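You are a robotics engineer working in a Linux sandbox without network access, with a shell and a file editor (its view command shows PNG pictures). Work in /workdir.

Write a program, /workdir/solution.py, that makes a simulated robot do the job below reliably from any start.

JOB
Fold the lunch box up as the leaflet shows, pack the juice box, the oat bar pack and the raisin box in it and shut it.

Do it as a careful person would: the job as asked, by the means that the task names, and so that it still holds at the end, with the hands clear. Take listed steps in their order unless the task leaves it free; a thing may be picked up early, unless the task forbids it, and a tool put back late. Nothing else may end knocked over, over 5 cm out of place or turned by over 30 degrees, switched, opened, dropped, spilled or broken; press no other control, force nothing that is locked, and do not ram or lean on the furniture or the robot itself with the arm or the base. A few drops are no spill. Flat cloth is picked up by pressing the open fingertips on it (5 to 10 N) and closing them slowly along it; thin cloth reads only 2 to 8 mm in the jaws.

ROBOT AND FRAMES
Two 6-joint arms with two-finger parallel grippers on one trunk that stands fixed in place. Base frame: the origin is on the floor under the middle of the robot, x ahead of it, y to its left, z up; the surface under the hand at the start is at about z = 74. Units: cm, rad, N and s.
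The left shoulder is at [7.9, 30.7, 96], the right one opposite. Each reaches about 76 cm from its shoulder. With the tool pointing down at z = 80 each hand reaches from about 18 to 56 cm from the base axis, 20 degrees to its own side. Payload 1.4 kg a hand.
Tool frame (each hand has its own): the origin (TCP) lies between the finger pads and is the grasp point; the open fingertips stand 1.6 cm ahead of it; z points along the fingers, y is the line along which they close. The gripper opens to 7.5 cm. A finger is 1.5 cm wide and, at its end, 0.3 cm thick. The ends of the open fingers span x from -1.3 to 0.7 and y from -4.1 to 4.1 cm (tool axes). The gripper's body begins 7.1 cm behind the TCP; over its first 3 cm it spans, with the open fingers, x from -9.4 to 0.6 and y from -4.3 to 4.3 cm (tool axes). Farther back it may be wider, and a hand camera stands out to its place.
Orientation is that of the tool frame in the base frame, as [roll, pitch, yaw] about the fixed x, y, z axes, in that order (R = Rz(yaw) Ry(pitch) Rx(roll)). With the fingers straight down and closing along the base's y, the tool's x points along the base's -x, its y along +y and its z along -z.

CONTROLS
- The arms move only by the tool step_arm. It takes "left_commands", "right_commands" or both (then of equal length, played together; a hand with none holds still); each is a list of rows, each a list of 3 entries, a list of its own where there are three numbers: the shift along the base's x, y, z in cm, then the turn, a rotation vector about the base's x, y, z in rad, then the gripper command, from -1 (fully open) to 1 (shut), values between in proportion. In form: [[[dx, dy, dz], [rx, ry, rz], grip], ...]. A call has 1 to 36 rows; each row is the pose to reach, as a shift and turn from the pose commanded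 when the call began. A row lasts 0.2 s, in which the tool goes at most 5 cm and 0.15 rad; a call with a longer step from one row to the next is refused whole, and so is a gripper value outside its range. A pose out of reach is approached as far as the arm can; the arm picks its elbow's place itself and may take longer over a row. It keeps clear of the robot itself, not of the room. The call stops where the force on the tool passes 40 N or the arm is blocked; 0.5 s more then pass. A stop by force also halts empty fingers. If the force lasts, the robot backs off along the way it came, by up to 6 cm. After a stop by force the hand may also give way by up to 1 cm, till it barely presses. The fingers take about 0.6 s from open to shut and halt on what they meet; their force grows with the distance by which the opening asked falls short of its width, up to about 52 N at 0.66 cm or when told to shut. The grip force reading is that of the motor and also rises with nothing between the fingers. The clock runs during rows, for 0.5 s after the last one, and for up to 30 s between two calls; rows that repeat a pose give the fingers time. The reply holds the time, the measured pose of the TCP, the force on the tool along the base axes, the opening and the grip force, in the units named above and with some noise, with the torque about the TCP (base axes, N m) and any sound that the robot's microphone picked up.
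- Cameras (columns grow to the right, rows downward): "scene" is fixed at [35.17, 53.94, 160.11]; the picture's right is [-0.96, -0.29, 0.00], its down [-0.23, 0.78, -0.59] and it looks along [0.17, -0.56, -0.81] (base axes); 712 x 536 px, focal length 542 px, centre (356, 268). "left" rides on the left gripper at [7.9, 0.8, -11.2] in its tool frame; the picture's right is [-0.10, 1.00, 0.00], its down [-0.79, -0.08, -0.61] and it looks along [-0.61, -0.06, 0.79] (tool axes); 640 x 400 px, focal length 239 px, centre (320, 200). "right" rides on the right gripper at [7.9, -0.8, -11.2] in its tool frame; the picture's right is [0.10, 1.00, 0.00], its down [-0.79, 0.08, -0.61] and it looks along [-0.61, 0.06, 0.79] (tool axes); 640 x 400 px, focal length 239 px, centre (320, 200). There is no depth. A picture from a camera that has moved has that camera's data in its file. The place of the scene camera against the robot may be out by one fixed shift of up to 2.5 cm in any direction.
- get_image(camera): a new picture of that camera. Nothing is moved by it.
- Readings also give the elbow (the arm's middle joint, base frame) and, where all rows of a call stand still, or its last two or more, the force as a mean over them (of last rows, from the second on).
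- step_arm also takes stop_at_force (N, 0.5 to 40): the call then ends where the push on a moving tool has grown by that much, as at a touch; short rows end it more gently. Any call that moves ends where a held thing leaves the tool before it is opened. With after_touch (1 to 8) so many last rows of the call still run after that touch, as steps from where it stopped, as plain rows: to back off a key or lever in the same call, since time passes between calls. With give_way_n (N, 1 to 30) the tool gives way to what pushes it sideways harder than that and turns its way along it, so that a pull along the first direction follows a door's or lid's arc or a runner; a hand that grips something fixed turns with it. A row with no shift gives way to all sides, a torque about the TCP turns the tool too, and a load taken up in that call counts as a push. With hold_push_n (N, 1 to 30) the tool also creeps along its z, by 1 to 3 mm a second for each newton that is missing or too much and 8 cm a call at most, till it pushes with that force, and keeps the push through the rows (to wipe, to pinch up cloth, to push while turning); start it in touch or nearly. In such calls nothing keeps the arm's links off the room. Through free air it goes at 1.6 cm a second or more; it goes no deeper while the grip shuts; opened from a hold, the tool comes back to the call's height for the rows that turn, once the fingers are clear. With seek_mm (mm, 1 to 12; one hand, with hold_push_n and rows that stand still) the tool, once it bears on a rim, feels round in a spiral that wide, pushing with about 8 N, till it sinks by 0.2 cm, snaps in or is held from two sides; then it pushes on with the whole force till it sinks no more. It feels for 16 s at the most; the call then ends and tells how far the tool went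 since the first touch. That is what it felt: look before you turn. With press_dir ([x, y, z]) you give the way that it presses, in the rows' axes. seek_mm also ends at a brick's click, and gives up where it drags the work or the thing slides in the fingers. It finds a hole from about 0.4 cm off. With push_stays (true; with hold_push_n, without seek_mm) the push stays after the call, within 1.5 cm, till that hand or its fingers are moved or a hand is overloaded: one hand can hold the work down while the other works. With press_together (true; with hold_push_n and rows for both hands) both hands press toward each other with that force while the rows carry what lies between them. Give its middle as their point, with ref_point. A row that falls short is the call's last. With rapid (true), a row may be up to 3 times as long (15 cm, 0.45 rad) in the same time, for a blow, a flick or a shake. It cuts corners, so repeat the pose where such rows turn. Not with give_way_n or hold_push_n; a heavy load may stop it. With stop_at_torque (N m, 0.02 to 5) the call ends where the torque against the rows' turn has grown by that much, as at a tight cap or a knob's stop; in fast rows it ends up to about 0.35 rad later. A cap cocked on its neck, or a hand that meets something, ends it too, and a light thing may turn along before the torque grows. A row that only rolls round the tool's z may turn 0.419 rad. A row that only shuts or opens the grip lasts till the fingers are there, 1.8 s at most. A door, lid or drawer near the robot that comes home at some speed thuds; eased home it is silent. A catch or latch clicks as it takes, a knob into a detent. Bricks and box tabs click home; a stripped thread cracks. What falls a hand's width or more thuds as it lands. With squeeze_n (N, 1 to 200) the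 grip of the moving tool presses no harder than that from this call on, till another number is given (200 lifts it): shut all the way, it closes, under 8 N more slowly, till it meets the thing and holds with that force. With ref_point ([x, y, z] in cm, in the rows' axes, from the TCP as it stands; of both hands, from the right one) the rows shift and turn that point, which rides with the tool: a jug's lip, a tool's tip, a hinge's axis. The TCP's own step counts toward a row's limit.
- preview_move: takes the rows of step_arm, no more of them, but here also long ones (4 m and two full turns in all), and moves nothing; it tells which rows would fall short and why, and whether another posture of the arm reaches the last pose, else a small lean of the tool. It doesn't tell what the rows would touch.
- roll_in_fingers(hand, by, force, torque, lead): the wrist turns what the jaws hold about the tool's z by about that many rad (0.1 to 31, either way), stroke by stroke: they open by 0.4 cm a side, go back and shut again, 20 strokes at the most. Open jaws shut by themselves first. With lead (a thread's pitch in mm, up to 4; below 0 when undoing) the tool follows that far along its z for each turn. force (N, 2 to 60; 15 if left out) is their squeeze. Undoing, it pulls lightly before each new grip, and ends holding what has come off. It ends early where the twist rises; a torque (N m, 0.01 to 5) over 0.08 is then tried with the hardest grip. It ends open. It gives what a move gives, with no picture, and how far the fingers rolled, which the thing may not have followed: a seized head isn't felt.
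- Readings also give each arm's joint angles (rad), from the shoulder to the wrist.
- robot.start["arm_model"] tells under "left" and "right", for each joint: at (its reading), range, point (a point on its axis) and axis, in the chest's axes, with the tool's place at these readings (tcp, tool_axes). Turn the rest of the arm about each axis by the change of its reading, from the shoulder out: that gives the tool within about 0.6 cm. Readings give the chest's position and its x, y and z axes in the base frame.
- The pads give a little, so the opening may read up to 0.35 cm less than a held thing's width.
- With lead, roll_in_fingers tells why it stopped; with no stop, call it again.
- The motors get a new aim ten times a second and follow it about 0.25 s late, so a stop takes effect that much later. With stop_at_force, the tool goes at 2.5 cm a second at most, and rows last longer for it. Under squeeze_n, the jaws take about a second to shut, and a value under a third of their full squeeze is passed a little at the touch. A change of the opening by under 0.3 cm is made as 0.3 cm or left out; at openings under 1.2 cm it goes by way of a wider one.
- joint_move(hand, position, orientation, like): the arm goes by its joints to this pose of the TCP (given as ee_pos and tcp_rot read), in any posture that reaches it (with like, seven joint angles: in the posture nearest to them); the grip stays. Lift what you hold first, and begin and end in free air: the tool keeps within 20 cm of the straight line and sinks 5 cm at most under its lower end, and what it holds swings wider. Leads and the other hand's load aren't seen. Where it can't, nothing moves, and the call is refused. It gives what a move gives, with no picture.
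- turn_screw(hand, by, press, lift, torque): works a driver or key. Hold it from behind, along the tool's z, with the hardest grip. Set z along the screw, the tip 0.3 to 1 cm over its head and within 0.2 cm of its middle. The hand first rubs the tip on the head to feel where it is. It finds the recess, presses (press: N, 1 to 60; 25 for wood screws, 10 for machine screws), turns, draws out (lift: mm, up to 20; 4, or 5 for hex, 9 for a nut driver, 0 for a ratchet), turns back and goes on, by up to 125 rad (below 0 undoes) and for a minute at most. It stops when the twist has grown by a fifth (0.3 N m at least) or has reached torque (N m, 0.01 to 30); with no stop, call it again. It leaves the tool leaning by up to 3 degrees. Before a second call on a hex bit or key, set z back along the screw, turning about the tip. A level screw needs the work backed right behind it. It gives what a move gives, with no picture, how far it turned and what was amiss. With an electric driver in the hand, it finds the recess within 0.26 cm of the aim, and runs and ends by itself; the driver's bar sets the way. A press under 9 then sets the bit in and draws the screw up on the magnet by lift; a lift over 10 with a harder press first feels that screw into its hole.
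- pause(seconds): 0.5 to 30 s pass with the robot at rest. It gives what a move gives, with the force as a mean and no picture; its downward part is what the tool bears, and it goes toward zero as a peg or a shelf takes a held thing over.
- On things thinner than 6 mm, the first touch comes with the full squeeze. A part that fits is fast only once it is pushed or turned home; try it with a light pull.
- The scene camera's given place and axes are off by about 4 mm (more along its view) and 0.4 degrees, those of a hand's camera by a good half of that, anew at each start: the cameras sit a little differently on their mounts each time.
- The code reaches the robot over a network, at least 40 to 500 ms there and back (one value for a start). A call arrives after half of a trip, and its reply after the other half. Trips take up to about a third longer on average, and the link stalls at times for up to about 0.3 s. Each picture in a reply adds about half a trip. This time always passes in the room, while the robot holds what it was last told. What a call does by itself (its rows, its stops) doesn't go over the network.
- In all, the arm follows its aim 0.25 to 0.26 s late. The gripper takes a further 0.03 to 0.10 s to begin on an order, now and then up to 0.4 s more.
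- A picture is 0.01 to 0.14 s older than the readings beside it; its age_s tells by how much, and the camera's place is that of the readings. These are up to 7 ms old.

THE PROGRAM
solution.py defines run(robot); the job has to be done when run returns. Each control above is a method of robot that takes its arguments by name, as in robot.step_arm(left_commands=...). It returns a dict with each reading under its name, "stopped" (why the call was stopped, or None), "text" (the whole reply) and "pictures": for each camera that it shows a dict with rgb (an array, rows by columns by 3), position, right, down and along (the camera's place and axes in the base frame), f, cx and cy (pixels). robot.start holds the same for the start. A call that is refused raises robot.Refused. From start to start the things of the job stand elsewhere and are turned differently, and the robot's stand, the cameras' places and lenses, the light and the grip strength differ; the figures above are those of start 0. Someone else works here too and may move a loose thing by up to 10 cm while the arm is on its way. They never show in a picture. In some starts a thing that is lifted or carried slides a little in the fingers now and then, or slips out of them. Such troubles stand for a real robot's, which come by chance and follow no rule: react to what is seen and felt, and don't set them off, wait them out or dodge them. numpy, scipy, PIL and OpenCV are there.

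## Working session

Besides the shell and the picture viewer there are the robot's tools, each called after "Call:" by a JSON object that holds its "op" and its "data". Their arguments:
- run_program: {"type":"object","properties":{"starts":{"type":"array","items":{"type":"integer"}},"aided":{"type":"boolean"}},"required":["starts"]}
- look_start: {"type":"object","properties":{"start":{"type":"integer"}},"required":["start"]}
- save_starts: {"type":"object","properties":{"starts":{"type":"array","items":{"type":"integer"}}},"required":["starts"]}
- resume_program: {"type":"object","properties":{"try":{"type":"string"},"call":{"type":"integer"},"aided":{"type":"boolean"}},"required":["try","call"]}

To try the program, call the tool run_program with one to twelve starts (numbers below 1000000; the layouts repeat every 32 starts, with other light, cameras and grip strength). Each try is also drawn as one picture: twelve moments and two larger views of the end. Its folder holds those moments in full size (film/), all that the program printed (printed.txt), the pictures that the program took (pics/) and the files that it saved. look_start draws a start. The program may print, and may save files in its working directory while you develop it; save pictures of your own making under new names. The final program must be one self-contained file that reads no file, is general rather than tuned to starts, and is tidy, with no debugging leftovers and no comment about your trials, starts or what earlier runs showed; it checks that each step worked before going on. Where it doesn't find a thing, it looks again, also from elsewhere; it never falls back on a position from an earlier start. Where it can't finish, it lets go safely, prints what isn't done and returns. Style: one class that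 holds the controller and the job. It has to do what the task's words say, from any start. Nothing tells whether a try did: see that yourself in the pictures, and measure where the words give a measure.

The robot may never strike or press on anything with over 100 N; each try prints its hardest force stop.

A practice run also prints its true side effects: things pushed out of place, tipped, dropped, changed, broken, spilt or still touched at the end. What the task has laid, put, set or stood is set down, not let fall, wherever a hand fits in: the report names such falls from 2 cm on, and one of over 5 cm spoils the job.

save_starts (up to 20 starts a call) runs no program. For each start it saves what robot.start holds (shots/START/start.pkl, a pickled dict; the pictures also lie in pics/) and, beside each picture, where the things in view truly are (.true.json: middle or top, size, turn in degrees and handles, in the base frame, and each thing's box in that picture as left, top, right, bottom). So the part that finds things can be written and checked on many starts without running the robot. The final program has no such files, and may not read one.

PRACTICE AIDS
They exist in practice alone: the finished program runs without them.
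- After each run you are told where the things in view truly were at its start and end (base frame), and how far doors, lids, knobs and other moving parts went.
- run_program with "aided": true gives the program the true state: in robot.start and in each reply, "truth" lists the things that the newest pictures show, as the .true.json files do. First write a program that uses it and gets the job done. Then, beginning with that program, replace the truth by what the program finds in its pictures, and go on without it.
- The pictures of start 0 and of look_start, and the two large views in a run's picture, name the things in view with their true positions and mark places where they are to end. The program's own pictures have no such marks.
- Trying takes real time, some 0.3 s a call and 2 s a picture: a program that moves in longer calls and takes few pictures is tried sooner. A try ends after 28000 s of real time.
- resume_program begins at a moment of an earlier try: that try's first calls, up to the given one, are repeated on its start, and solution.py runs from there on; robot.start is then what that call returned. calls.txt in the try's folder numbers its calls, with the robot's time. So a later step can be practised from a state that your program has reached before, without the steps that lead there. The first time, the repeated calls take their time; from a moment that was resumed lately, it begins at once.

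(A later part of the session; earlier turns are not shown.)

```bash
cd /workdir; ls; ls src dev | head -100; wc -l src/*; cat dev/h1.py
```

```text
__pycache__
dev
mk
mont
pics
runs
shots
solution.py
src
src_bak_088
src_bak_090
start0
dev:
all.py
arms.py
body.py
body2.py
cal.pkl
coll.py
e1.py
e2.py
e3.py
e4.py
e5.py
f1.py
f2.py
f3.py
f4.py
f5.py
f6.py
f7.py
f8.py
g1.py
geo0.py
h1.py
kin.py
leaflet.pkl
lib0.py
o1.txt
o2.txt
off.py
opt.py
opt2.py
packs.pkl
poses.pkl
scenes0.png
scenes1.png
scenes2.png
scenes3.png
showfit.py
span.py
stiff.py
t1.py
t10.py
t11.py
t12.py
t13.py
t14.py
t15.py
t16.py
t17.py
t18.py
t19.py
t2.py
t20.py
t21.py
t22.py
t23.py
t24.py
t25.py
t26.py
t27.py
t3.py
t30.py
t31.py
t32.py
t33.py
t34.py
t35.py
t36.py
t37.py
t38.py
t4.py
t5.py
t6.py
t7.py
t8.py
top.py
v.png
v1.png
v2.png
vis.py

src:
a_geom.py
b_vis.py
c_core.py
d_job.py
e_fold.py
f_pack.py
g_steps.py
y_run.py
z_dev.py
  333 src/a_geom.py
  187 src/b_vis.py
  363 src/c_core.py
   95 src/d_job.py
  481 src/e_fold.py
  156 src/f_pack.py
   68 src/g_steps.py
    4 src/y_run.py
  104 src/z_dev.py
 1791 total
def run(robot):
    j=dev_at(robot,'091_start28',8,211); h='right'; L=6.13
    def truth():
        j.robot.get_image(camera='right'); t=j.true_angles(); return '%.1f/%.1f/%.1f'%tuple(t.get(i,np.nan) for i in (FRONT,RIM,INNER))
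    def err(): return (j.in_box_frame(j.where(h,j.aim[h].offset)[0])-j.in_box_frame(j.aim[h].tip))[1:]
    for down,P0,P1,dz,sp in ((3,4,4,0,.25),(3,5,7,0,.25),(3,7,7,0,.25),(3,9,9,0,.25),(1.5,11,11,0,.25),(3,5,7,0,.6),(3,3,5,0,.25),(3,5,7,.4,.25),(3,5,7,-.4,.25),(5,6,8,0,.25),(3,7,7,0,.1)):
        aim=lambda *a: raised(j.edge_aim(h,INNER,0,(0,0,0),*a),dz)
        j.move({h:[raised(aim(L+1),1)]})
        j.move({h:[aim(L+1,0,0,down),aim(L-.3,0,0,down),aim(L-.3,0,P0,down)]},speed=.6); out=[err(),truth()]
        j.move({h:[aim(L-.3,0,P0,0),aim(L-.3,12,P1,0)]},speed=sp); out+=[err(),truth()]
        j.move({h:[aim(L-.3,26,P1,0)]},speed=sp); out+=[err(),truth()]
        j.move({h:[aim(L-.3,26),raised(aim(L+1.5,20),1)]},speed=1.5)
        print((down,P0,P1,dz,sp),*out,'rest',truth())
```

```bash
cd /workdir; cat src/e_fold.py
```

```text
    # ------------------------------------------------------------ holding and sliding the card

    def approach(self, aims, height=7):
        """Bring each hand over its aim and make sure that the box is still where it was."""
        self.move({hand: self.route(hand, raised(aim, height), height + 2) for hand, aim in aims.items()}, rest=2)
        before = self.at(0, MIDDLE)
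        self.see(*aims)
        if np.linalg.norm(self.at(0, MIDDLE) - before) > 1.5:
            raise Failed("the box is not where it was")

    def press(self, aims, push):
        """Lower each hand's shut fingers on its aim and push; less hard, if the arm counts as blocked."""
        self.move({hand: [raised(aim, 1.5)] for hand, aim in aims.items()}, speed=2.5)
        self.move({hand: [aim] for hand, aim in aims.items()}, speed=1)
        for share in (1, 0.8, 0.6):
            with suppress(Failed):
                return self.move({hand: [aim._replace(push=share * push)] for hand, aim in aims.items()}, speed=2)
        raise Failed("the card could not be pressed down")

    def room_for(self, hand, aim, other, folds):
        """How far a hand stays from what the other arm claims, the table, and the card at each of the angles `folds`."""
        balls = self.balls(hand, aim)
        from_tip = np.linalg.norm(balls[:, :3] - self.in_box_frame(aim.tip), axis=1)
        swaying = balls + np.outer(0.08 * from_tip, (0, 0, 0, 1))
        over_table = (swaying[:, 2] - swaying[:, 3])[from_tip > 3].min()
        true, told = map(gap_between, self.claimed(hand, [aim]), other)
        return min(true, told + 1, min(gap_to_card(swaying, angles) for angles in folds) + 3, over_table + 3.5)

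    def best_hold(self, hand, spots, push, work, folds):
        """The aim pressing on one of `spots` that keeps clearest of the other hand at the aims `work`, and its room."""
        other, aims = self.claimed(OTHER[hand], work + [self.parked(OTHER[hand])]), []
        for spot, facing, towards, lean in product(spots, range(-90, 91, 30), (-30, 0, 30, 60), (12, 24, 34, 44)):
            tip = self.at(*spot, 0.2)
            outward = bearing(tip - shoulder(hand))
            aims.append(Aim(tip, tool_axes(outward - SIGN[hand] * facing, outward - SIGN[hand] * towards, lean), 0.0, self.at(*push) - self.at(0, 0)))

        def merit(option):
            aim, room = option
            return min(room, 4.5) - 2 * aim.axes[2, 2] - sum(np.abs(aim.axes - tried.axes).max() < 0.25 for tried in self.holds_tried)

        return max(((aim, self.room_for(hand, aim, other, folds)) for aim in aims if self.can_reach(hand, aim)), key=merit, default=(None, 0))

    def hold_down(self, hand, best, room):
        """Press the card to the table for the other hand's work."""
        if room < 1:
            raise Failed("there is no room to hold the card down")
        self.park(OTHER[hand])
        self.approach({hand: best._replace(push=NO_PUSH)})
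        self.holds_tried.append(best)
        self.press({hand: best._replace(push=NO_PUSH)}, best.push)

    def release(self, hand):
        self.park(OTHER[hand])
        self.let_go([hand])
        self.park(hand)

    def let_go(self, hands, height=9):
        aims = {hand: self.aim[hand]._replace(push=NO_PUSH) for hand in hands}
        self.move({hand: [aim, raised(aim, TABLE + height - aim.tip[2])] for hand, aim in aims.items()}, speed=2, rest=2)

    def sliding_track(self, hand, tips):
        """Aims for a fingertip along `tips`, as far as the hand can follow them."""
        tracks = []
        for facing in (0, -45, -90):
            tracks.append([])
            for tip in tips:
                aims = (Aim(tip, tool_axes(facing * SIGN[hand], bearing(tip - shoulder(hand)), lean)) for lean in (15, 10, 5, 0, 20, 25, 30, 35))
                aim = next((aim for aim in aims if self.can_reach(hand, aim)), None)
                if aim is None or tip[0] < self.edge + 2.5 or np.linalg.norm((tip - shoulder(hand))[:2]) < 24:
                    break
                tracks[-1].append(aim)
        return max(tracks, key=len)

    def plan_slide(self, shift, spin):
        """Paths for a fingertip on each of two far-apart panels that shift and turn the card, clear of the leaflet."""
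        middle, outline, tracks = self.at(0, MIDDLE), self.outline(), {hand: [] for hand in HANDS}

        def carried(points, part):
            return middle + part * shift + (points - middle) @ turn(2, np.radians(part * spin)).T

        parts = np.linspace(0, 1, 13)
        backs = [part and max(0, 0.5 - self.room_behind(carried(outline, part))) for part in parts]
        for panel, axes in zip(PANELS, panel_frames(self.angles)[0]):
            tips = [carried(self.at(*panel.outline.mean(0), 0.2), part) - (back, 0, 0) for part, back in zip(parts, backs)]
            for hand in HANDS if np.ptp(panel.outline, axis=0).min() > 3 and axes[2, 2] > 0.99 else ():
                tracks[hand].append([(aim, self.balls(hand, aim)) for aim in self.sliding_track(hand, tips)])

        def merit(pair):
            fits = [np.linalg.norm(a.tip - b.tip) > 22 and a.tip[1] > b.tip[1] + 8 and gap_between(p, q) > 2.5 for (a, p), (b, q) in zip(*pair)]
            steps = (fits + [False]).index(False)
            if not steps or min(gap_to_card(track[0][1], self.angles) for track in pair) < 1:
                return 0, 0
            return steps, np.linalg.norm(pair[0][0][0].tip - pair[1][0][0].tip)

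        pair = max(product(tracks["left"], tracks["right"]), key=merit)
        return {hand: [aim for aim, _ in track[: merit(pair)[0]]] for hand, track in zip(HANDS, pair)}

    def slide(self, shift, spin):
        """Shift and turn the card under two fingertips, as far as the hands can."""
        paths = self.plan_slide(shift, np.clip(spin, -60, 60))
        if len(paths["left"]) < 2:
            paths = self.plan_slide(shift, 0)
        if len(paths["left"]) < 2:
            raise Failed("the card cannot be slid from where it lies")
        starts = {hand: path[0] for hand, path in paths.items()}
        self.park(*HANDS)
        self.approach(starts)
        self.press(starts, -SLIDE_PRESS * UP)
        before = np.array([self.where(hand)[0] for hand in HANDS])
        self.drag(paths)
        after = np.array([self.where(hand)[0] for hand in HANDS])
        turned = wrap(bearing(after[0] - after[1]) - bearing(before[0] - before[1]))
        self.state[BOX[:2]] = (after.mean(0) + turn(2, np.radians(turned)) @ (self.at(0, 0) - before.mean(0)))[:2]
        self.state[BOX[2]] = wrap(self.state[BOX[2]] + turned)
        self.loosen(1.5, 3 + 0.1 * abs(turned))
        self.let_go(HANDS, 12)
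        if not any([self.look(hand) for hand in HANDS]):
            raise Failed("the box was lost from sight")

    def drag(self, paths):
        """Draw pressing fingertips along their paths."""
        pulls = {}
        for hand, path in paths.items():
            ways = np.diff([aim.tip for aim in path], axis=0)
            pulls[hand] = [aim._replace(push=SLIDE_PRESS * (0.45 * way / (np.linalg.norm(way) + 0.03) - UP)) for aim, way in zip(path[1:], ways)]
        self.move(pulls, speed=1.5, rest=1)

    def wall_grip(self, opening):
        """An aim with the right hand astride the finished front wall."""
        return self.pose("right", (-2, -6.47, 3.4), 0, 0, 0, opening)

    def take_wall(self):
        self.travel("right", raised(self.wall_grip(4), 6), rest=2)
        self.see("right")
        self.move({"right": [raised(self.wall_grip(4), 4), self.wall_grip(4), self.wall_grip(0)]}, speed=1.5, rest=5, squeeze_n=20)
        if self.reading["right_gripper_width"] < 0.1:
            raise Failed("the front wall is not in the jaws")

    def leave_wall(self):
        self.move({"right": [self.wall_grip(3), raised(self.wall_grip(3), 7)]}, speed=1.5, rest=2, squeeze_n=200)
        self.see("right")

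    def draw_box(self, place):
        """Draw the box to `place` by its front wall."""
        self.take_wall()
        self.state[BOX] = place
        self.loosen(0.5, 2)
        self.move({"right": [self.wall_grip(0)]}, speed=1, rest=3)
        self.leave_wall()

    def bring(self, place, *needed):
        """Lay the box at `place`, or as near to it as the table's edge and the leaflet allow; the spots `needed` must be free."""
        x, y, yaw = max(place[0], self.edge + 9), *place[1:]
        points = np.vstack([folded_samples(self.angles)[0], *needed]) @ turn(2, np.radians(yaw)).T
        straight, aside = (min(0, self.room_behind(points + (x, y + shift, 0)) - 0.5) for shift in (0, 5))
        x, y = (x + aside, y + 5) if aside > straight + 1 else (x + straight, y)
        for _ in range(12):
            spin = wrap(yaw - self.state[BOX[2]])
            if (np.abs(self.state[BOX[:2]] - (x, y)) < (1.4, 2.5)).all() and abs(spin) < 5:
                return
            if self.angles[FRONT] > 80:
                self.draw_box((x, y, yaw))
            else:
                self.slide((x, y, TABLE) + MIDDLE * heading(yaw + 90) - self.at(0, MIDDLE), spin)
        raise Failed("the box could not be laid in place")

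    # ------------------------------------------------------------ sides, wings and flap

    @staticmethod
    def swing(panel, along, radius, angle, drop=0.0):
        """The spot (box frame) `angle` degrees round a hinge that lies on the table."""
        _, hinge, outward, _ = PANELS[panel]
        c, s = np.cos(np.radians(angle)), np.sin(np.radians(angle))
        return (*(hinge + along * np.abs(outward[::-1]) + radius * c * outward), radius * s - drop)

    def edge_aim(self, hand, panel, along, posture, radius, angle=0, inward=0.0, down=0.0):
        """An aim for the open hand's outer finger, with its pad on a panel's edge."""
        outward = np.append(PANELS[panel].outward, 0)
        push = -inward * (np.cos(np.radians(angle)) * outward + np.sin(np.radians(angle)) * UP) - down * UP
        lean = np.interp(angle, (38, 60), (0, posture[2]))
        box, opening = turn(2, np.radians(self.state[BOX[2]])), OPEN - lean / 5.5
        axes = leaning(bearing(-outward), UNDERCUT) @ tool_axes(*posture[:2], lean)
        offset = np.sign(axes[:, 1] @ outward) * opening / 2 * ACROSS
        return self.within_reach(hand, Aim(self.at(*self.swing(panel, along, radius, angle, 0.1)), box @ axes, opening, box @ push, offset))

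    def stroke(self, hand, aim, length, force, arc, speed):
        """Press the pad on a panel's edge, raise it along `arc` and take it off."""
        self.move({hand: [raised(aim(length + 1), 1)]})
        self.move({hand: [aim(length + 1, 0, 0, 1.5), aim(length - 0.3, 0, 0, 1.5), aim(length - 0.3, 0, force, 1.5)]}, speed=0.6)
        self.move({hand: [aim(length - 0.3, *step) for step in [(0, force, 0)] + arc]}, speed=speed)
        self.move({hand: [aim(length - 0.3, arc[-1][0]), raised(aim(length + 1.5, 20), 1)]}, speed=1.5)

    def see_if_lifted(self, hand, panel):
        panels, stances = STANCES[panel]
        if not any(self.decide({camera: self.picture(camera)}, panels, stances[:2]) for camera in (hand, OTHER[hand])):
            raise Failed("the box was lost from sight")

    def catch_edge(self, fold):
        """Lift a flat panel by the friction of a finger pad on its edge; the gap that this leaves gives a second stroke its hold."""
        aim = partial(self.edge_aim, "left", fold.panel, fold.catch_at, fold.posture)
        self.travel("left", raised(aim(fold.length + 1), 5), rest=2)
        self.see("left")
        for force in (7.5, 8.5, 7, 9.5, 8):
            self.stroke("left", aim, fold.length, force, [(angle, force, 0) for angle in (12, 24, 36)], 0.25)
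            self.stroke("left", aim, fold.length, force, [(angle, force - max(0, angle - 30) / 8, -min(angle / 10, 2)) for angle in (12, 24, 36, 48, 60)], 0.4)
            self.move({"left": [raised(aim(fold.length + 1), 6)]}, rest=2)
            self.loosen(0.4, 1)
            self.see_if_lifted("left", fold.panel)
            if self.angles[fold.panel] > 15:
                return
        raise Failed("a panel's edge could not be lifted")

    def carry_aim(self, fold, radius, angle, drop=0.0, force=0.0):
        """An aim for the shut fingers, with their side against a panel."""
        outward, a = np.append(PANELS[fold.panel].outward, 0), np.radians(angle)
        spot = self.swing(fold.panel, fold.carry_at, radius, angle, drop) + 0.35 * max(0, np.sin(a + np.pi / 4)) * outward
        return self.pose("left", spot, *fold.posture, push=force * (np.cos(a) * UP - np.sin(a) * outward))

    def folded(self, panel, *angles):
        return [np.where(np.arange(len(PANELS)) == panel, angle, self.angles) for angle in angles]

    def plan_fold(self, fold):
        work = [self.edge_aim("left", fold.panel, fold.catch_at, fold.posture, fold.length, *step) for step in ((0, 0), (0, 9), (36, 9), (60, 5))]
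        work += [raised(work[0], 6)] + [self.carry_aim(fold, fold.length - 1.7, angle, 0, 2.2) for angle in (30, 60, 100, fold.farthest)]
        return self.best_hold("right", fold.holds, (*3 * PANELS[fold.panel].outward, -18), work, self.folded(fold.panel, 90, fold.farthest - 8))

    def fold_up(self, fold):
        """Raise a panel with the left hand while the right holds the card down."""
        self.bring(fold.place, self.swing(fold.panel, fold.catch_at, fold.length + 3.5, 0))
        self.hold_down("right", *self.plan_fold(fold))
        if self.angles[fold.panel] < 15:
            self.catch_edge(fold)
        self.crease(fold, fold.farthest, fold.wait)
        if self.angles[fold.panel] < fold.least:
            self.crease(fold, fold.farthest + 10, 20)
        self.release("right")
        if self.angles[fold.panel] < fold.least - 6:
            raise Failed("a panel does not stay up")

    def crease(self, fold, angle, wait):
        """Carry a panel that stands off the table `angle` degrees round its hinge, hold it there and let it spring back."""
        aim, length = partial(self.carry_aim, fold), fold.length
        start = self.angles[fold.panel] - np.interp(self.angles[fold.panel], (30, 90), (0, 35))
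        outside = aim(length + 1, start, 1.3)
        self.travel("left", raised(outside, 5), 7)
        self.move({"left": [outside]})
        arc = [aim(length - 0.7, a, 1.1, 1.5) if a < 80 else aim(length - 1.7, a, 0, 2.2) for a in np.linspace(start, angle, int((angle - start) / 10))]
        self.move({"left": arc + [aim(length - 1.7, angle, 0, fold.force)]}, speed=0.7)
        self.wait(wait)
        rest = 0.55 * angle
        clear = aim(length + 1, rest - 28)
        self.move({"left": [aim(length - 1.7, a) for a in np.linspace(angle, rest - 15, 5)] + [clear, raised(clear, 5)]}, speed=1.5, rest=2)
        self.expect(CREASES[fold.panel], rest, 10)
        self.expect(CREASES[[ear for ear in EAR.values() if PANELS[ear].parent == fold.panel]], -10, 4)  # the table bends a side's ears back
        self.loosen(0.3, 1)
        self.see("left")

    # ------------------------------------------------------------ ears

    def ear_aim(self, s, t, angle, opening=0.0):
        """An aim with the left fingers astride the top of an ear that stands at `angle`."""
        turns, shifts = panel_frames(self.folded(EAR[s, t], angle)[0])
        axes = turn(2, np.radians(self.state[BOX[2]])) @ turns[EAR[s, t]]
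        x, z = axes @ (0, s * t, 0), axes @ (-s, 0, 0)
        spot = turns[EAR[s, t]] @ (s * 12.7, t * (10.6 + 0.4 * s), 0) + shifts[EAR[s, t]]
        return self.within_reach("left", Aim(self.at(*spot), np.c_[x, np.cross(z, x), z], opening))

    def fold_ear(self, s, t):
        """Turn an ear in with the left hand while the right holds the card down."""
        self.bring(FOR_SIDES)
        work = [self.ear_aim(s, t, angle, 2) for angle in (8, 50, 100, 160)]
        self.hold_down("right", *self.best_hold("right", list(product((-5, 0, 5), (-10, -17))), (0, 0, -14), work + [raised(work[0], 5)], [self.angles]))
        self.twist_ear(s, t, 162 + 4 * t, 2)
        if self.angles[EAR[s, t]] < 80:
            self.twist_ear(s, t, 170, 15)
        self.release("right")
        if self.angles[EAR[s, t]] < 74:
            raise Failed("an ear does not stay in")

    def twist_ear(self, s, t, farthest, wait):
        """Grip an ear and twist it so far round its hinge that it springs back to a right angle."""
        ear, aim = EAR[s, t], partial(self.ear_aim, s, t)
        start = max(8, self.angles[ear])
        self.travel("left", raised(aim(start, 4.5), 5), rest=2)
        self.see("left")
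        astride = aim(start, 4.5)._replace(tip=aim(self.angles[ear]).tip)
        self.move({"left": [raised(astride, 3), astride, aim(start)]}, speed=1.5, rest=2)
        self.move({"left": [aim(angle) for angle in np.linspace(start, farthest, 12)]}, speed=1)
        self.wait(wait)
        self.move({"left": [aim(angle) for angle in np.linspace(farthest, 90, 6)] + [aim(90, 2.5), raised(aim(90, 2.5), 6)]}, speed=1.5, rest=2)
        self.expect(CREASES[ear], 88, 8)
        self.cov[CREASES[SIDE[s]], CREASES[SIDE[s]]] += 2**2
        self.loosen(0.2, 1)
        self.see("left")

    # ------------------------------------------------------------ the front wall

    def wall_aim(self, v, w, opening=0.0, inward=0.0, up=0.0):
        """An aim for the right hand's leading finger behind the inner wall."""
        return self.pose("right", (-6, v, w), 0, 90, 45, opening, np.array([0, inward, up]))._replace(offset=opening / 2 * ACROSS)

    def front_angles(self, front, roll):
        angles = self.angles.copy()
        angles[[FRONT, RIM, INNER]] = front, roll / 4, 3 * roll / 4
        return angles

    def roll_aim(self, front, roll, outer, force):
        """An aim for the right hand with one finger on the inner wall and the other at `outer` (v, w)."""
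        turns, shifts = panel_frames(self.front_angles(front, roll))
        inner = turns[INNER] @ (-6, -17.6, -0.1) + shifts[INNER]
        span = inner[1:] - outer
        aim = self.pose("right", inner, 0, 90, np.degrees(np.arctan2(span[1], span[0])), np.linalg.norm(span), force * turns[INNER][:, 2])
        return aim._replace(offset=aim.opening / 2 * ACROSS)

    def insist(self, hand, aims, most):
        """Go through `aims`, pushing harder, with up to `most` N, wherever the tip trails."""
        extra = NO_PUSH
        for aim in aims:
            for _ in range(4):
                push = aim.push + extra
                push = push * min(1, most / np.linalg.norm(push))
                self.move({hand: [aim._replace(push=push)]}, speed=0.8)
                miss = aim.tip - self.where(hand, aim.offset)[0]
                extra = push - aim.push + 1.2 * miss
                if np.linalg.norm(miss) < 0.5 or np.linalg.norm(aim.push + extra) > most + 1:
                    break

    def plan_front(self):
        work = [self.edge_aim("right", INNER, 0, (0, 0, 0), 6, 52, 11), self.wall_aim(-6.5, 7.8, 6, 1.5)] + [self.roll_aim(*step) for step in ROLL[:3]]
        sweep = [self.front_angles(90, roll) for roll in (30, 60, 90)]
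        return self.best_hold("left", list(product((-3, -1, 1), (1.5, 2.5))), (0, -3, -20), work, sweep)

    def fold_front(self):
        """Raise the front wall, roll the inner wall over the ears and press its tabs home."""
        if self.angles[FRONT] > 80 and self.angles[RIM] + self.angles[INNER] > 172:
            return
        self.bring(FOR_FRONT)
        self.hold_down("left", *self.plan_front())
        if self.angles[[FRONT, RIM, INNER]] @ (2, 1, 1) < 12:
            self.catch_front()
        self.raise_front()
        self.insist("right", [self.roll_aim(*step) for step in ROLL[:3]], 8)
        self.let_go(["left"], 14)
        self.park("left")
        self.insist("right", [self.roll_aim(*step) for step in ROLL[3:]], 8)
        self.seat_tabs()

    def catch_front(self):
        aim = partial(self.edge_aim, "right", INNER, 0, (0, 0, 0))
        self.travel("right", raised(aim(7.1), 5), rest=2)
        self.see("right")
        for force in (11, 12, 10, 11.5, 9):
            self.stroke("right", aim, 6.13, force, [(angle, force, 0) for angle in (17, 34, 52)], 0.25)
            self.stroke("right", aim, 6.13, force - 3, [(angle, force - 3 - max(0, angle - 30) / 12, -min(angle / 15, 1.5)) for angle in (15, 30, 45, 60, 75)], 0.4)
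            self.move({"right": [raised(aim(7.8), 6), raised(aim(14), 7)]}, speed=2, rest=2)
            self.loosen(0.4, 1)
            self.see_if_lifted("right", FRONT)
            if self.angles[[FRONT, RIM, INNER]] @ (2, 1, 1) > 12:
                return
        raise Failed("the front wall's edge could not be lifted")

    def raise_front(self):
        """Get a finger under the inner wall's edge and push it up till the front wall stands at the ears."""
        turns, shifts = panel_frames(self.angles)
        _, v, w = turns[INNER] @ (0, -19.52, 0) + shifts[INNER]
        v, w = min(v, -15.5), np.clip(w - 1.6, 0.1, 3)
        outside = self.wall_aim(v - 1.5, w)
        self.move({"right": self.route("right", outside, 6) + [self.wall_aim(v + 0.8, w, 0, 0.7)]}, speed=2)
        self.expect(CREASES[[FRONT, RIM, INNER]], (40, 15, 50), (15, 10, 25))
        self.move({"right": [self.wall_aim(*step) for step in ((-15.5, 4.5, 0, 0.8, 1.2), (-13, 6.3, 3, 1.2, 1.2), (-10.5, 7.4, 6, 1.5, 0.7), (-6.5, 7.8, 6, 1.5, 0))]}, speed=0.8)

    def seat_aim(self, tilt, force=0.0, opening=0.0):
        """An aim with the right hand astride the rolled wall, tilted so that its palm bears on the rim."""
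        aim = self.pose("right", (-6, -6.5, 0.8), 0, 180, tilt, opening, -force * UP)
        palm = np.array([-8, 0, -8.0])
        return aim._replace(tip=aim.tip + aim.axes @ palm, offset=palm)

    def seat_tabs(self):
        """Pinch the walls lightly, which brings the tabs over their slots, and press on the rim till they click."""
        self.sounds = ""
        self.move({"right": [self.seat_aim(4, 0, 1.2), self.seat_aim(4)]}, speed=1, rest=6, squeeze_n=3)
        for before, force in ((0, 10), (10, 16), (16, 22), (22, 26)):
            self.move({"right": [self.seat_aim(22, before), self.seat_aim(22, force)]}, speed=1, rest=3)
            if self.sounds.count("click") > 1:
                break
        self.move({"right": [self.seat_aim(22), self.seat_aim(22, 0, 3), raised(self.seat_aim(22, 0, 3), 10)]}, speed=1.5, rest=2, squeeze_n=200)
        self.loosen(0.6, 1.5)
        if "click" not in self.sounds:
            raise Failed("the inner wall's tabs did not click")
        self.expect(CREASES[[FRONT, RIM, INNER, EAR[-1, -1], EAR[1, -1], *SIDE.values()]], 90, 1)
        self.see("right")

    # ------------------------------------------------------------ the back wall and the lid

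    def lid_frame(self, back, lid, flap=0.0):
        angles = self.angles.copy()
        angles[[BACK, LID, FLAP]] = back, lid, flap
        return panel_frames(angles)

    def wing_grip(self, back, opening):
        """An aim with the left hand astride the near wing, which pivots between the pads as the back wall rises."""
        turns, shifts = self.lid_frame(back, back / 6)
        return self.pose("left", turns[WING[-1]] @ (-11.2, 20.3, 0) + shifts[WING[-1]], -90, 0, 0, opening)

    def lid_aim(self, back, lid, radius, force=0.0):
        """An aim for the left fingertips on the outside of the lid, `radius` from its hinge."""
        turns, shifts = self.lid_frame(back, lid)
        spot = turns[LID] @ (-1, 12.91 + radius, -0.3) + shifts[LID]
        return self.pose("left", spot, 0, -90, np.interp(back + lid, (60, 150), (55, 20)), 0, force * turns[LID][:, 2])

    def lift_lid(self):
        """Lift the lid by a wing, so that it stays far enough off the table for a finger."""
        self.travel("left", raised(self.wing_grip(0, 4), 6), rest=2)
        self.see("left")
        self.move({"left": [raised(self.wing_grip(0, 4), 4), self.wing_grip(0, 4), self.wing_grip(0, 0)]}, speed=1.5, rest=5, squeeze_n=10)
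        self.move({"left": [self.wing_grip(angle, 0) for angle in (8, 16, 24, 32, 40, 45)]}, speed=1, rest=6)
        self.move({"left": [self.wing_grip(30, 0), self.wing_grip(16, 0), self.wing_grip(16, 3), raised(self.wing_grip(16, 3), 8)]}, speed=1.5, rest=2, squeeze_n=200)
        self.expect(CREASES[[BACK, LID]], (14, -2), (7, 3))
        self.see("left")
        if self.angles[BACK] < 6:
            raise Failed("the lid could not be lifted")

    def raise_back(self):
        """Holding the box by its front wall, stand the back wall up."""
        self.bring(FOR_LID)
        self.park("left")
        self.take_wall()
        self.move({"right": [self.wall_grip(0)._replace(push=-4 * UP)]})
        if self.angles[BACK] < 8:
            self.lift_lid()
        back, lid = max(3, self.angles[BACK] - 6), self.angles[LID]
        outside = self.lid_aim(back, lid, 15)
        self.move({"left": [raised(outside, 12), outside, self.lid_aim(back, lid, 11.5)]}, speed=2)
        self.move({"left": [self.lid_aim(b, b / 6, np.interp(b, (45, 90), (11.5, 5)), 1.5) for b in (30, 45, 60, 75, 90)]}, speed=1)
        self.wait(15)
        self.move({"left": [self.lid_aim(b, 10, 6) for b in (75, 60, 45, 33)] + [self.lid_aim(33, 5, 15), raised(self.lid_aim(33, 5, 16), 6)]}, speed=1.5)
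        self.expect(CREASES[[BACK, LID]], (42, 4), (9, 4))
        self.leave_wall()
        self.park("left")
        if self.angles[BACK] < 25:
            raise Failed("the back wall did not come up")

    def brace_aim(self, v, w=4.5):
        return self.pose("right", (-2, v, w), 0, 90, 45)

    def flap_aim(self, lid, flap, force=0.0):
        """An aim for the right fingertips on the outside of the flap, with the back wall upright."""
        turns, shifts = self.lid_frame(90, lid, flap)
        return self.pose("right", turns[FLAP] @ (-1, np.interp(lid, (64, 75), (29, 28.4)), -0.25) + shifts[FLAP], 0, 90, 45, 0, force * turns[FLAP][:, 2])

    def tuck_flap(self):
        """Swing the lid down while the right hand steers its flap in behind the front wall."""
        back, lid, flap = self.angles[[BACK, LID, FLAP]]
        outside = self.lid_aim(back - 12, lid, 16)
        self.move({"left": self.route("left", outside, outside.tip[2] + 5 - TABLE) + [self.lid_aim(back - 10, lid, 9)]}, speed=2.5)
        self.expect(CREASES[[BACK, LID]], (55, 30), (15, 25))
        self.move({"left": [self.lid_aim(*step, 1.5) for step in ((60, 10, 8), (75, 15, 7), (90, 20, 6), (90, 35, 6), (90, 48, 6))]}, speed=1)
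        self.move({"right": [self.brace_aim(-12, 5), self.brace_aim(-12, 15), self.flap_aim(48, flap - 25)]}, speed=2)
        steps = (48, flap), (48, 85), (50, 100), (54, 112), (64, 112), (75, 108)
        self.move({"left": [self.lid_aim(90, lid, 6, 1.5) for lid, _ in steps], "right": [self.flap_aim(*step, 2) for step in steps]}, speed=0.5, rest=2)
        self.move({"right": [self.flap_aim(75, 60), self.brace_aim(-9), self.brace_aim(-7.2)]}, speed=1.5)

    def shut_lid(self):
        """Shut the lid with the left hand while the right one backs the front wall."""
        self.bring(FOR_LID)
        self.park("left")
        self.travel("right", self.brace_aim(-10, 12), 12, rest=2)
        self.see("right")
        self.move({"right": [self.brace_aim(-9), self.brace_aim(-7.1)]}, speed=1.5)
        if self.angles[BACK] + self.angles[LID] < 155:
            self.tuck_flap()
        else:
            self.travel("left", self.lid_aim(90, 60, 8), 14)
        self.move({"left": [self.lid_aim(90, 80, 8, 2), self.lid_aim(90, 90, 10, 3), self.lid_aim(90, 90, 10, 7)]}, speed=0.7)
        self.wait(15)
        self.move({"right": [self.brace_aim(-10), self.brace_aim(-11, 14)]}, speed=2)
        self.let_go(["left"], 14)
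        self.park(*HANDS)
        self.loosen(0.5, 1.5)
        if not self.inspect(BACK) or self.angles[BACK] + self.angles[LID] < 174:
            raise Failed("the lid does not stay shut")
```

```bash
cd /workdir; cat src/a_geom.py
```

```text
"""Fold the lunch box, pack the three snacks in it and shut it.

Lengths are in cm. The box frame has its origin in the middle of the box's floor,
u across the blank, v towards the lid and w up. The hands' readings are off by
several degrees, so one Kalman filter estimates the arms' errors, the box's place
and its crease angles from pictures, and all moves are given in true coordinates.
"""
import re
from collections import namedtuple
from contextlib import suppress
from functools import partial
from itertools import product

import cv2
import numpy as np
from scipy.ndimage import median_filter
from scipy.optimize import least_squares
from scipy.spatial.distance import cdist
from scipy.spatial.transform import Rotation

TABLE = 74.0
UP = np.array([0.0, 0.0, 1.0])
HANDS = ("left", "right")

# ---------------------------------------------------------------- arms

SIGN = {"left": 1, "right": -1}
OTHER = {"left": "right", "right": "left"}
JOINT_LOW = np.array([-2.583, -1.536, 0.035, -1.536, 0.035, -2.059])
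JOINT_HIGH = np.array([3.019, 2.059, 3.054, 1.536, 3.107, 2.059])
STIFFNESS = np.array([8000, 8000, 8000, 1000, 1000, 1000])  # N cm / rad
FRICTION_LAG = np.radians([0.2, 0.3, 0.2, 0.18, 0.2, 0.2])
UPPER_ARM, FOREARM, FOREARM_BEND = 26.4, np.hypot(24.5, 6.0), np.arctan2(6.0, 24.5)
FLANGE = np.array([[0.0, 0, 1], [0, 1, 0], [-1, 0, 0]])
TIP = np.array([-0.1, 0.0, 1.6])  # the end of the fingers in the tool frame
OPEN = 7.5
MOST_GIVE = 11.0  # an arm that trails its command by much more counts as blocked
LANDING_STEP = 0.3  # in longer rows the fingers would knock on the table
SLIDE_PRESS = 5.0
UNDERCUT = 6.0

NO_PUSH = np.zeros(3)

# Where the tip is to be, the tool's axes, the opening asked for and the force that the tip exerts.
# The tip is the point of the hand that lies at `offset` (tool frame) from the middle of the fingers' ends.
Aim = namedtuple("Aim", "tip axes opening push offset", defaults=(0.0, NO_PUSH, np.zeros(3)))
ACROSS = np.array([0.0, 1.0, 0.0])  # the line along which the fingers close


def raised(aim, height):
    return aim._replace(tip=aim.tip + height * UP)


def turn(axis, angle):
    c, s = np.cos(angle), np.sin(angle)
    i, j = (axis + 1) % 3, (axis + 2) % 3
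    matrix = np.eye(3)
    matrix[i, i], matrix[i, j], matrix[j, i], matrix[j, j] = c, -s, s, c
    return matrix


def matrix_of(rotvec):
    return Rotation.from_rotvec(rotvec).as_matrix()


def rotvec_of(matrix):
    return Rotation.from_matrix(matrix).as_rotvec()


def heading(degrees):
    return np.array([np.cos(np.radians(degrees)), np.sin(np.radians(degrees)), 0.0])


def bearing(vector):
    return np.degrees(np.arctan2(vector[1], vector[0]))


def wrap(degrees, period=360):
    return (degrees + period / 2) % period - period / 2


def shoulder(hand):
    return np.array([6.0, 30.0 * SIGN[hand], 96.0])


def leaning(towards, lean):
    return matrix_of(np.cross(heading(towards), UP) * np.radians(lean))


def tool_axes(facing, towards=0.0, lean=0.0):
    """The hand's camera looks along the bearing `facing`; the fingers point down, leaning `towards`."""
    return leaning(towards, lean) @ turn(2, np.radians(facing)) @ np.diag([-1.0, 1, -1])


def chain(hand, q):
    """The places of the shoulder, the elbow, the two wrist joints and the TCP, and the tool's axes."""
    s = SIGN[hand]
    axes = turn(2, -s * q[0])
    places = [shoulder(hand) + 2 * axes[:, 0]]
    for angle, link in ((q[1], (0, 0, UPPER_ARM)), (q[2] - np.pi / 2, (24.5, 0, 6)), (q[3], (7.4, 0, 0))):
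        axes = axes @ turn(1, angle)
        places.append(places[-1] + axes @ link)
    axes = axes @ turn(2, s * (q[4] - np.pi / 2)) @ turn(0, -s * q[5])
    return places + [places[-1] + axes @ (16.63, 0, -4.4)], axes @ FLANGE


def forward(hand, q):
    places, axes = chain(hand, q)
    return places[-1], axes


def fingertip(place, axes, offset=0.0):
    return place + axes @ (TIP + offset)


def tcp_of(aim):
    return aim.tip - fingertip(0, aim.axes, aim.offset)


def inverse(hand, place, axes):
    """The joint angles for a pose of the TCP, and how many cm of reach are to spare."""
    s = SIGN[hand]
    wrist = place - axes @ (4.4, 0, 16.63) - shoulder(hand)
    swing = np.arctan2(wrist[1], wrist[0])
    local = turn(2, -swing) @ axes @ FLANGE.T
    pitch, yaw = np.arctan2(-local[2, 0], local[0, 0]), np.arcsin(np.clip(local[1, 0], -1, 1))
    rest = (turn(1, pitch) @ turn(2, yaw)).T @ local
    out, up = np.hypot(*wrist[:2]) - 2 - 7.4 * np.cos(pitch), wrist[2] + 7.4 * np.sin(pitch)
    spare = UPPER_ARM + FOREARM - np.hypot(out, up)
    span = UPPER_ARM + FOREARM - max(spare, 0.05)
    lift = np.arccos(np.clip((UPPER_ARM**2 + span**2 - FOREARM**2) / (2 * UPPER_ARM * span), -1, 1))
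    elbow = np.arccos(np.clip((UPPER_ARM**2 + FOREARM**2 - span**2) / (2 * UPPER_ARM * FOREARM), -1, 1))
    q1, q2 = np.pi / 2 - np.arctan2(up, out) - lift, np.pi - elbow + FOREARM_BEND
    roll = np.arctan2(rest[2, 1], rest[1, 1])
    return np.array([-s * swing, q1, q2, pitch - q1 - q2 + np.pi / 2, np.pi / 2 + s * yaw, -s * roll]), spare


def trunk_room(hand, place, axes):
    """By how much the hand and its camera keep off the shoulder and the plate that it stands on."""
    points = place + np.array([(-4.4, 0, -16.6), (8.2, 0, -12), (-4.4, 0, -8), (-9, 4, -8.6), (-9, -4, -8.6), (0, 0, 0)]) @ axes.T
    from_plate = np.linalg.norm(np.maximum(0, np.abs(points[1:] - (0, 0, 82.1)) - (17, 42.6, 4.6)), axis=1)
    wrist, camera = points[:2] - shoulder(hand)
    return (np.r_[from_plate, np.linalg.norm(camera), np.hypot(*wrist[:2])] - (2.4, 7.7, 3.8, 3.8, 2.4, 10.2, 14.8)).min()


# The gripper as spheres (x, y, z, radius in the tool frame); a finger's y counts from its pad.
FINGER = np.array([(x, 0.6 * r, 1.6 - h, r) for h, flare, r in ((0.4, -0.6, 0.4), (2, -2.3, 0.5), (4, -4.2, 0.8), (6, -8.4, 1.2)) for x in np.linspace(0, flare, 1 + int(h))])
PALM = np.array(
    [(x, y, -8, 1.6) for x in (-8, -4.4, -1) for y in (-3, 0, 3)] + [(-4.4, 0, z, 3.3) for z in (-11.5, -14.5)] + [(x, 0, -12, 1.6) for x in (1, 3.5, 6)] + [(8.2, 0, -12, 2.2)]
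)


def spheres(hand, aim):
    """The hand and the forearm as spheres; those of the arm include the margin that the robot keeps."""
    gripper = np.vstack([PALM] + [(FINGER + (0, aim.opening / 2, 0, 0)) * (1, s, 1, 1) for s in (-1, 1)])
    gripper[:, :3] = gripper[:, :3] @ aim.axes.T + tcp_of(aim)
    _, elbow, bend, wrist, _ = chain(hand, inverse(hand, tcp_of(aim), aim.axes)[0])[0]
    across = np.cross(wrist - bend, np.cross(UP, wrist - shoulder(hand)))
    motor = wrist + np.outer((-3, 0, 3.6), across / np.linalg.norm(across))
    return np.vstack([gripper, np.c_[np.vstack([motor, np.linspace(elbow, bend, 7)]), np.full(10, 5.5)]])


def gap_between(a, b):
    return (cdist(a[:, :3], b[:, :3]) - a[:, 3:] - b[:, 3]).min()


def behind(balls, points, eye):
    """Which points are hidden from `eye` by one of the spheres."""
    balls = balls[np.linalg.norm(balls[:, :3] - eye, axis=1) > balls[:, 3] + 4]
    rays, centres = points - eye, balls[:, :3] - eye
    part = np.clip(rays @ centres.T / (rays**2).sum(1)[:, None], 0, 1)
    return (np.linalg.norm(part[..., None] * rays[:, None] - centres, axis=2) < balls[:, 3] + 0.2).any(1)


def jacobian(function, x, step=1e-4):
    at = function(x)
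    return np.array([(function(x + d) - at) / step for d in np.eye(len(x)) * step]).T


def give(hand, joints, aim):
    """How far the soft joints yield under the aim's push."""
    if not aim.push.any():
        return np.zeros(6)
    slope = jacobian(lambda q: fingertip(*forward(hand, q), aim.offset), joints)
    yielded = aim.push @ slope / STIFFNESS
    return yielded * min(1, MOST_GIVE / np.linalg.norm(slope @ yielded))


# ---------------------------------------------------------------- the blank

Panel = namedtuple("Panel", "parent hinge outward outline")
PANELS = []


def add_panel(parent, hinge, outward, outline, su=1, sv=1):
    flip = np.array([su, sv], float)
    PANELS.append(Panel(parent, hinge * flip, outward * flip, outline * flip))
    return len(PANELS) - 1


def symmetric(*half):
    return list(half) + [(-u, v) for u, v in half[::-1]]


FLOOR = add_panel(None, (0, 0), (0, 1), symmetric((8.6, -6.7), (8.6, 6.7)))
SIDE = {s: add_panel(FLOOR, (8.6, 0), (1, 0), [(8.6, -6.47), (14.8, -6.47), (14.8, 6.47), (8.6, 6.47)], s) for s in (-1, 1)}
EAR = {
    (s, t): add_panel(SIDE[s], (0, 6.47), (0, 1), [(8.8, 6.47), (14.68, 6.47), (14.68, 10.45), (13.7, 12.4), (8.8, 12.4)], s, t)
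    for s in (-1, 1)
    for t in (-1, 1)
}
FRONT = add_panel(FLOOR, (0, -6.7), (0, -1), symmetric((8.6, -12.92), (8.6, -6.7)))
RIM = add_panel(FRONT, (0, -12.92), (0, -1), symmetric((8.4, -13.39), (8.4, -12.92)))
INNER = add_panel(RIM, (0, -13.39), (0, -1), symmetric((8.14, -19.52), (8.38, -13.39)))
BACK = add_panel(FLOOR, (0, 6.7), (0, 1), symmetric((8.6, 6.7), (8.6, 12.91)))
LID = add_panel(BACK, (0, 12.91), (0, 1), symmetric((8.25, 12.91), (8.25, 25.61)))
WING_OUTLINE = [(8.25, 13.3), (9.4, 13.6), (11.01, 15), (12.48, 17), (13.77, 19.7), (13.77, 23.2), (8.25, 25.3)]
WING = {s: add_panel(LID, (8.25, 0), (1, 0), WING_OUTLINE, s) for s in (-1, 1)}
FLAP = add_panel(LID, (0, 25.61), (0, 1), symmetric((7.88, 25.61), (6.65, 31.2)))

# Angles near which a panel's creases may be found after work on it, well done or not.
STANCES = {
    FLOOR: ([FLOOR], [0]),
    **{panel: ([panel], [0, 28, 52, 72, 92]) for panel in (*SIDE.values(), *WING.values(), FLAP)},
    **{ear: ([ear], [-10, 20, 48, 70, 92]) for ear in EAR.values()},
    FRONT: ([FRONT, RIM, INNER], [(0, 0, 0), (0, 1, 21), (5, 10, 48), (25, 10, 50), (45, 15, 60), (50, 22, 85), (70, 25, 100), (90, 90, 90)]),
    BACK: ([BACK, LID], [(0, 0), (16, -2), (42, 5), (50, 30), (70, 45), (85, 65), (90, 90)]),
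}

MIDDLE = 5.5  # v of the middle of the flat blank

# Where the box is laid (x, y, turn) for each part of the work, so that both hands have room.
FOR_SIDES, FOR_FRONT, FOR_LID, FOR_WINGS = (38, 16, -15), (38.5, 5, 0), (38.5, 0, 0), (36.5, 0, -9)

# How the left hand raises a panel: its length, where along the hinge it is caught and carried, the hand's facing and
# lean, the spots for the other hand, how far, hard and long it is bent, the least angle at rest, and the box's place.
Fold = namedtuple("Fold", "panel length catch_at carry_at posture holds farthest force wait least place")
FAR_SIDE = Fold(SIDE[1], 6.2, 0, -1.5, (90, -90, 15), list(product((0, -2, -4), (0, -1))), 152, 5, 15, 79, FOR_SIDES)
NEAR_SIDE = FAR_SIDE._replace(panel=SIDE[-1], holds=list(product((0, 2, 4), (0, -1))))
FAR_WING = Fold(WING[1], 5.52, 21.4, 21.4, (-90, -90, 20), list(product((-4, -2, 0), (17, 20))), 157, 2.2, 1, 83, FOR_WINGS)
NEAR_WING = FAR_WING._replace(panel=WING[-1], carry_at=22, posture=(90, -90, 15), holds=list(product((4, 2, 0), (17, 20))))
LID_FLAP = Fold(FLAP, 5.59, -2, -2, (0, -80, 22), list(product((-3, 0, 3), (14, 16))), 120, 2.2, 1, 55, FOR_WINGS)

# Rolling the inner wall over: the front wall's angle, the roll, the outer finger's place (v, w) and the push.
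ROLL = [(78, 70, (-9.3, 4), 1), (82, 85, (-8.7, 3.5), 2), (85, 100, (-8.2, 3.3), 2), (87, 115, (-8, 3.2), 2), (88, 130, (-7.6, 2.8), 2), (89, 145, (-7.3, 2.5), 2), (90, 160, (-7, 2.2), 1)]


def panel_frames(angles):
    """For each panel the turn and shift that carry it from the flat blank to its folded place."""
    turns, shifts = np.tile(np.eye(3), (len(PANELS), 1, 1)), np.tile([0, 0, 0.08], (len(PANELS), 1))
    for i, (parent, hinge, (a, b), _) in enumerate(PANELS[1:], 1):
        cross, angle, hinge = np.array([[0, 0, -a], [0, 0, -b], [a, b, 0]]), np.radians(angles[i]), np.append(hinge, 0)
        fold = np.eye(3) + np.sin(angle) * cross + (1 - np.cos(angle)) * cross @ cross
        turns[i], shifts[i] = turns[parent] @ fold, shifts[parent] + turns[parent] @ (hinge - fold @ hinge)
    return turns, shifts


def sample_outlines(spacing=0.6):
    """Points on the panels' edges (panel, is a crease, u, v, along, inward), and each panel's bounding lines."""
    samples, bounds = [], []
    for i, panel in enumerate(PANELS):
        lines = []
        for a, b in zip(panel.outline, np.roll(panel.outline, -1, 0)):
            length = np.linalg.norm(b - a)
            along = (b - a) / length
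            inward = np.array([-along[1], along[0]])
            inward *= np.sign(inward @ (panel.outline.mean(0) - a))
            lines.append([*inward, -inward @ a])
            creases = [k for k, p in enumerate(PANELS) if k and i in (k, p.parent) and np.abs((np.array([a, b]) - p.hinge) @ p.outward).max() < 0.01]
            count = max(1, int(length / spacing))
            if creases in ([], [i]):
                samples += [[i, len(creases), *(a + (b - a) * (k + 0.5) / count), *along, *inward] for k in range(count)]
        bounds.append(np.array(lines))
    samples += [[FLOOR, 0, s * u, -6.25, 1, 0, 0, 0] for s in (-1, 1) for u in np.arange(3.2, 6.4, 0.4)]  # the tabs' slots
    return np.array(samples), bounds


SAMPLES, PANEL_BOUNDS = sample_outlines()
SAMPLE_PANEL = SAMPLES[:, 0].astype(int)


def folded_samples(angles):
    turns, shifts = panel_frames(angles)
    plane = turns[SAMPLE_PANEL][:, :, :2]
    return np.einsum("nij,nj->ni", plane, SAMPLES[:, 2:4]) + shifts[SAMPLE_PANEL], np.einsum("nij,nj->ni", plane, SAMPLES[:, 4:6])


def in_sight(angles, points, eye):
    """Which samples show as an edge from `eye`: not on a flat crease and not behind another panel."""
    shown = (SAMPLES[:, 1] == 0) | (np.abs(angles[SAMPLE_PANEL]) > 30)
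    distance = np.linalg.norm(points - eye, axis=1)
    for i, (axes, shift, bounds) in enumerate(zip(*panel_frames(angles), PANEL_BOUNDS)):
        e, p = (eye - shift) @ axes, (points - shift) @ axes
        part = e[2] / (e[2] - p[:, 2] + 1e-9)
        hit = e[:2] + part[:, None] * (p[:, :2] - e[:2])
        inside = (hit @ bounds[:, :2].T + bounds[:, 2]).min(1) > -0.03
        shown &= ~(inside & (part > 0) & ((1 - part) * distance > 0.35) & (SAMPLE_PANEL != i))
    return shown


def gap_to_card(balls, angles):
    """The least distance from spheres (box frame) to the panels that stand off the table."""
    gaps = [np.inf]
    for axes, shift, bounds, panel in zip(*panel_frames(angles), PANEL_BOUNDS, PANELS):
        if (panel.outline @ axes[2, :2] + shift[2]).max() > 1:
            p = (balls[:, :3] - shift) @ axes
            beyond = np.maximum(0, -(p[:, :2] @ bounds[:, :2].T + bounds[:, 2]).min(1))
            gaps.append((np.hypot(beyond, p[:, 2]) - balls[:, 3]).min())
    return min(gaps)


# ---------------------------------------------------------------- the snacks

# A pack's length, width and height, its colour as ranges of warmth and greenness, and its way into the box:
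# where it is lowered and where it is then left (u, v), with the hand rolled away from the nearest wall.
Pack = namedtuple("Pack", "name size warmth greenness lowered left roll")
PACKS = (
    Pack("juice box", (8.5, 4.2, 3.0), (-0.3, 0.55), (0.3, 2), (3.3, -0.4), (4.4, -0.4), 6),
    Pack("oat bar pack", (10.5, 3.2, 1.8), (0.74, 3), (0.16, 2), (-1.6, 0.7), (0.3, 0.3), 0),
    Pack("raisin box", (6.0, 4.0, 2.0), (-0.5, 0.5), (-2, -0.13), (-4.6, -0.8), (-4.3, -0.8), -7),
)
PACKS_ROW = -30.0  # the y at which packs wait during the folding
PACK_SQUEEZE = 14.0
PACKING_LEANS = (20, 15, 25, 10, 30)
ANY_LEAN = PACKING_LEANS + (0, 35, 40, -10, -20)


def block(pack, place, steps=2):
    """A grid of points that fills a pack lying at `place` (x, y, turn in degrees)."""
    grid = np.array(list(product(np.linspace(-0.5, 0.5, steps), (-0.5, 0.5), (0, 1))))
    return grid * pack.size @ turn(2, np.radians(place[2])).T + (*place[:2], TABLE)
```

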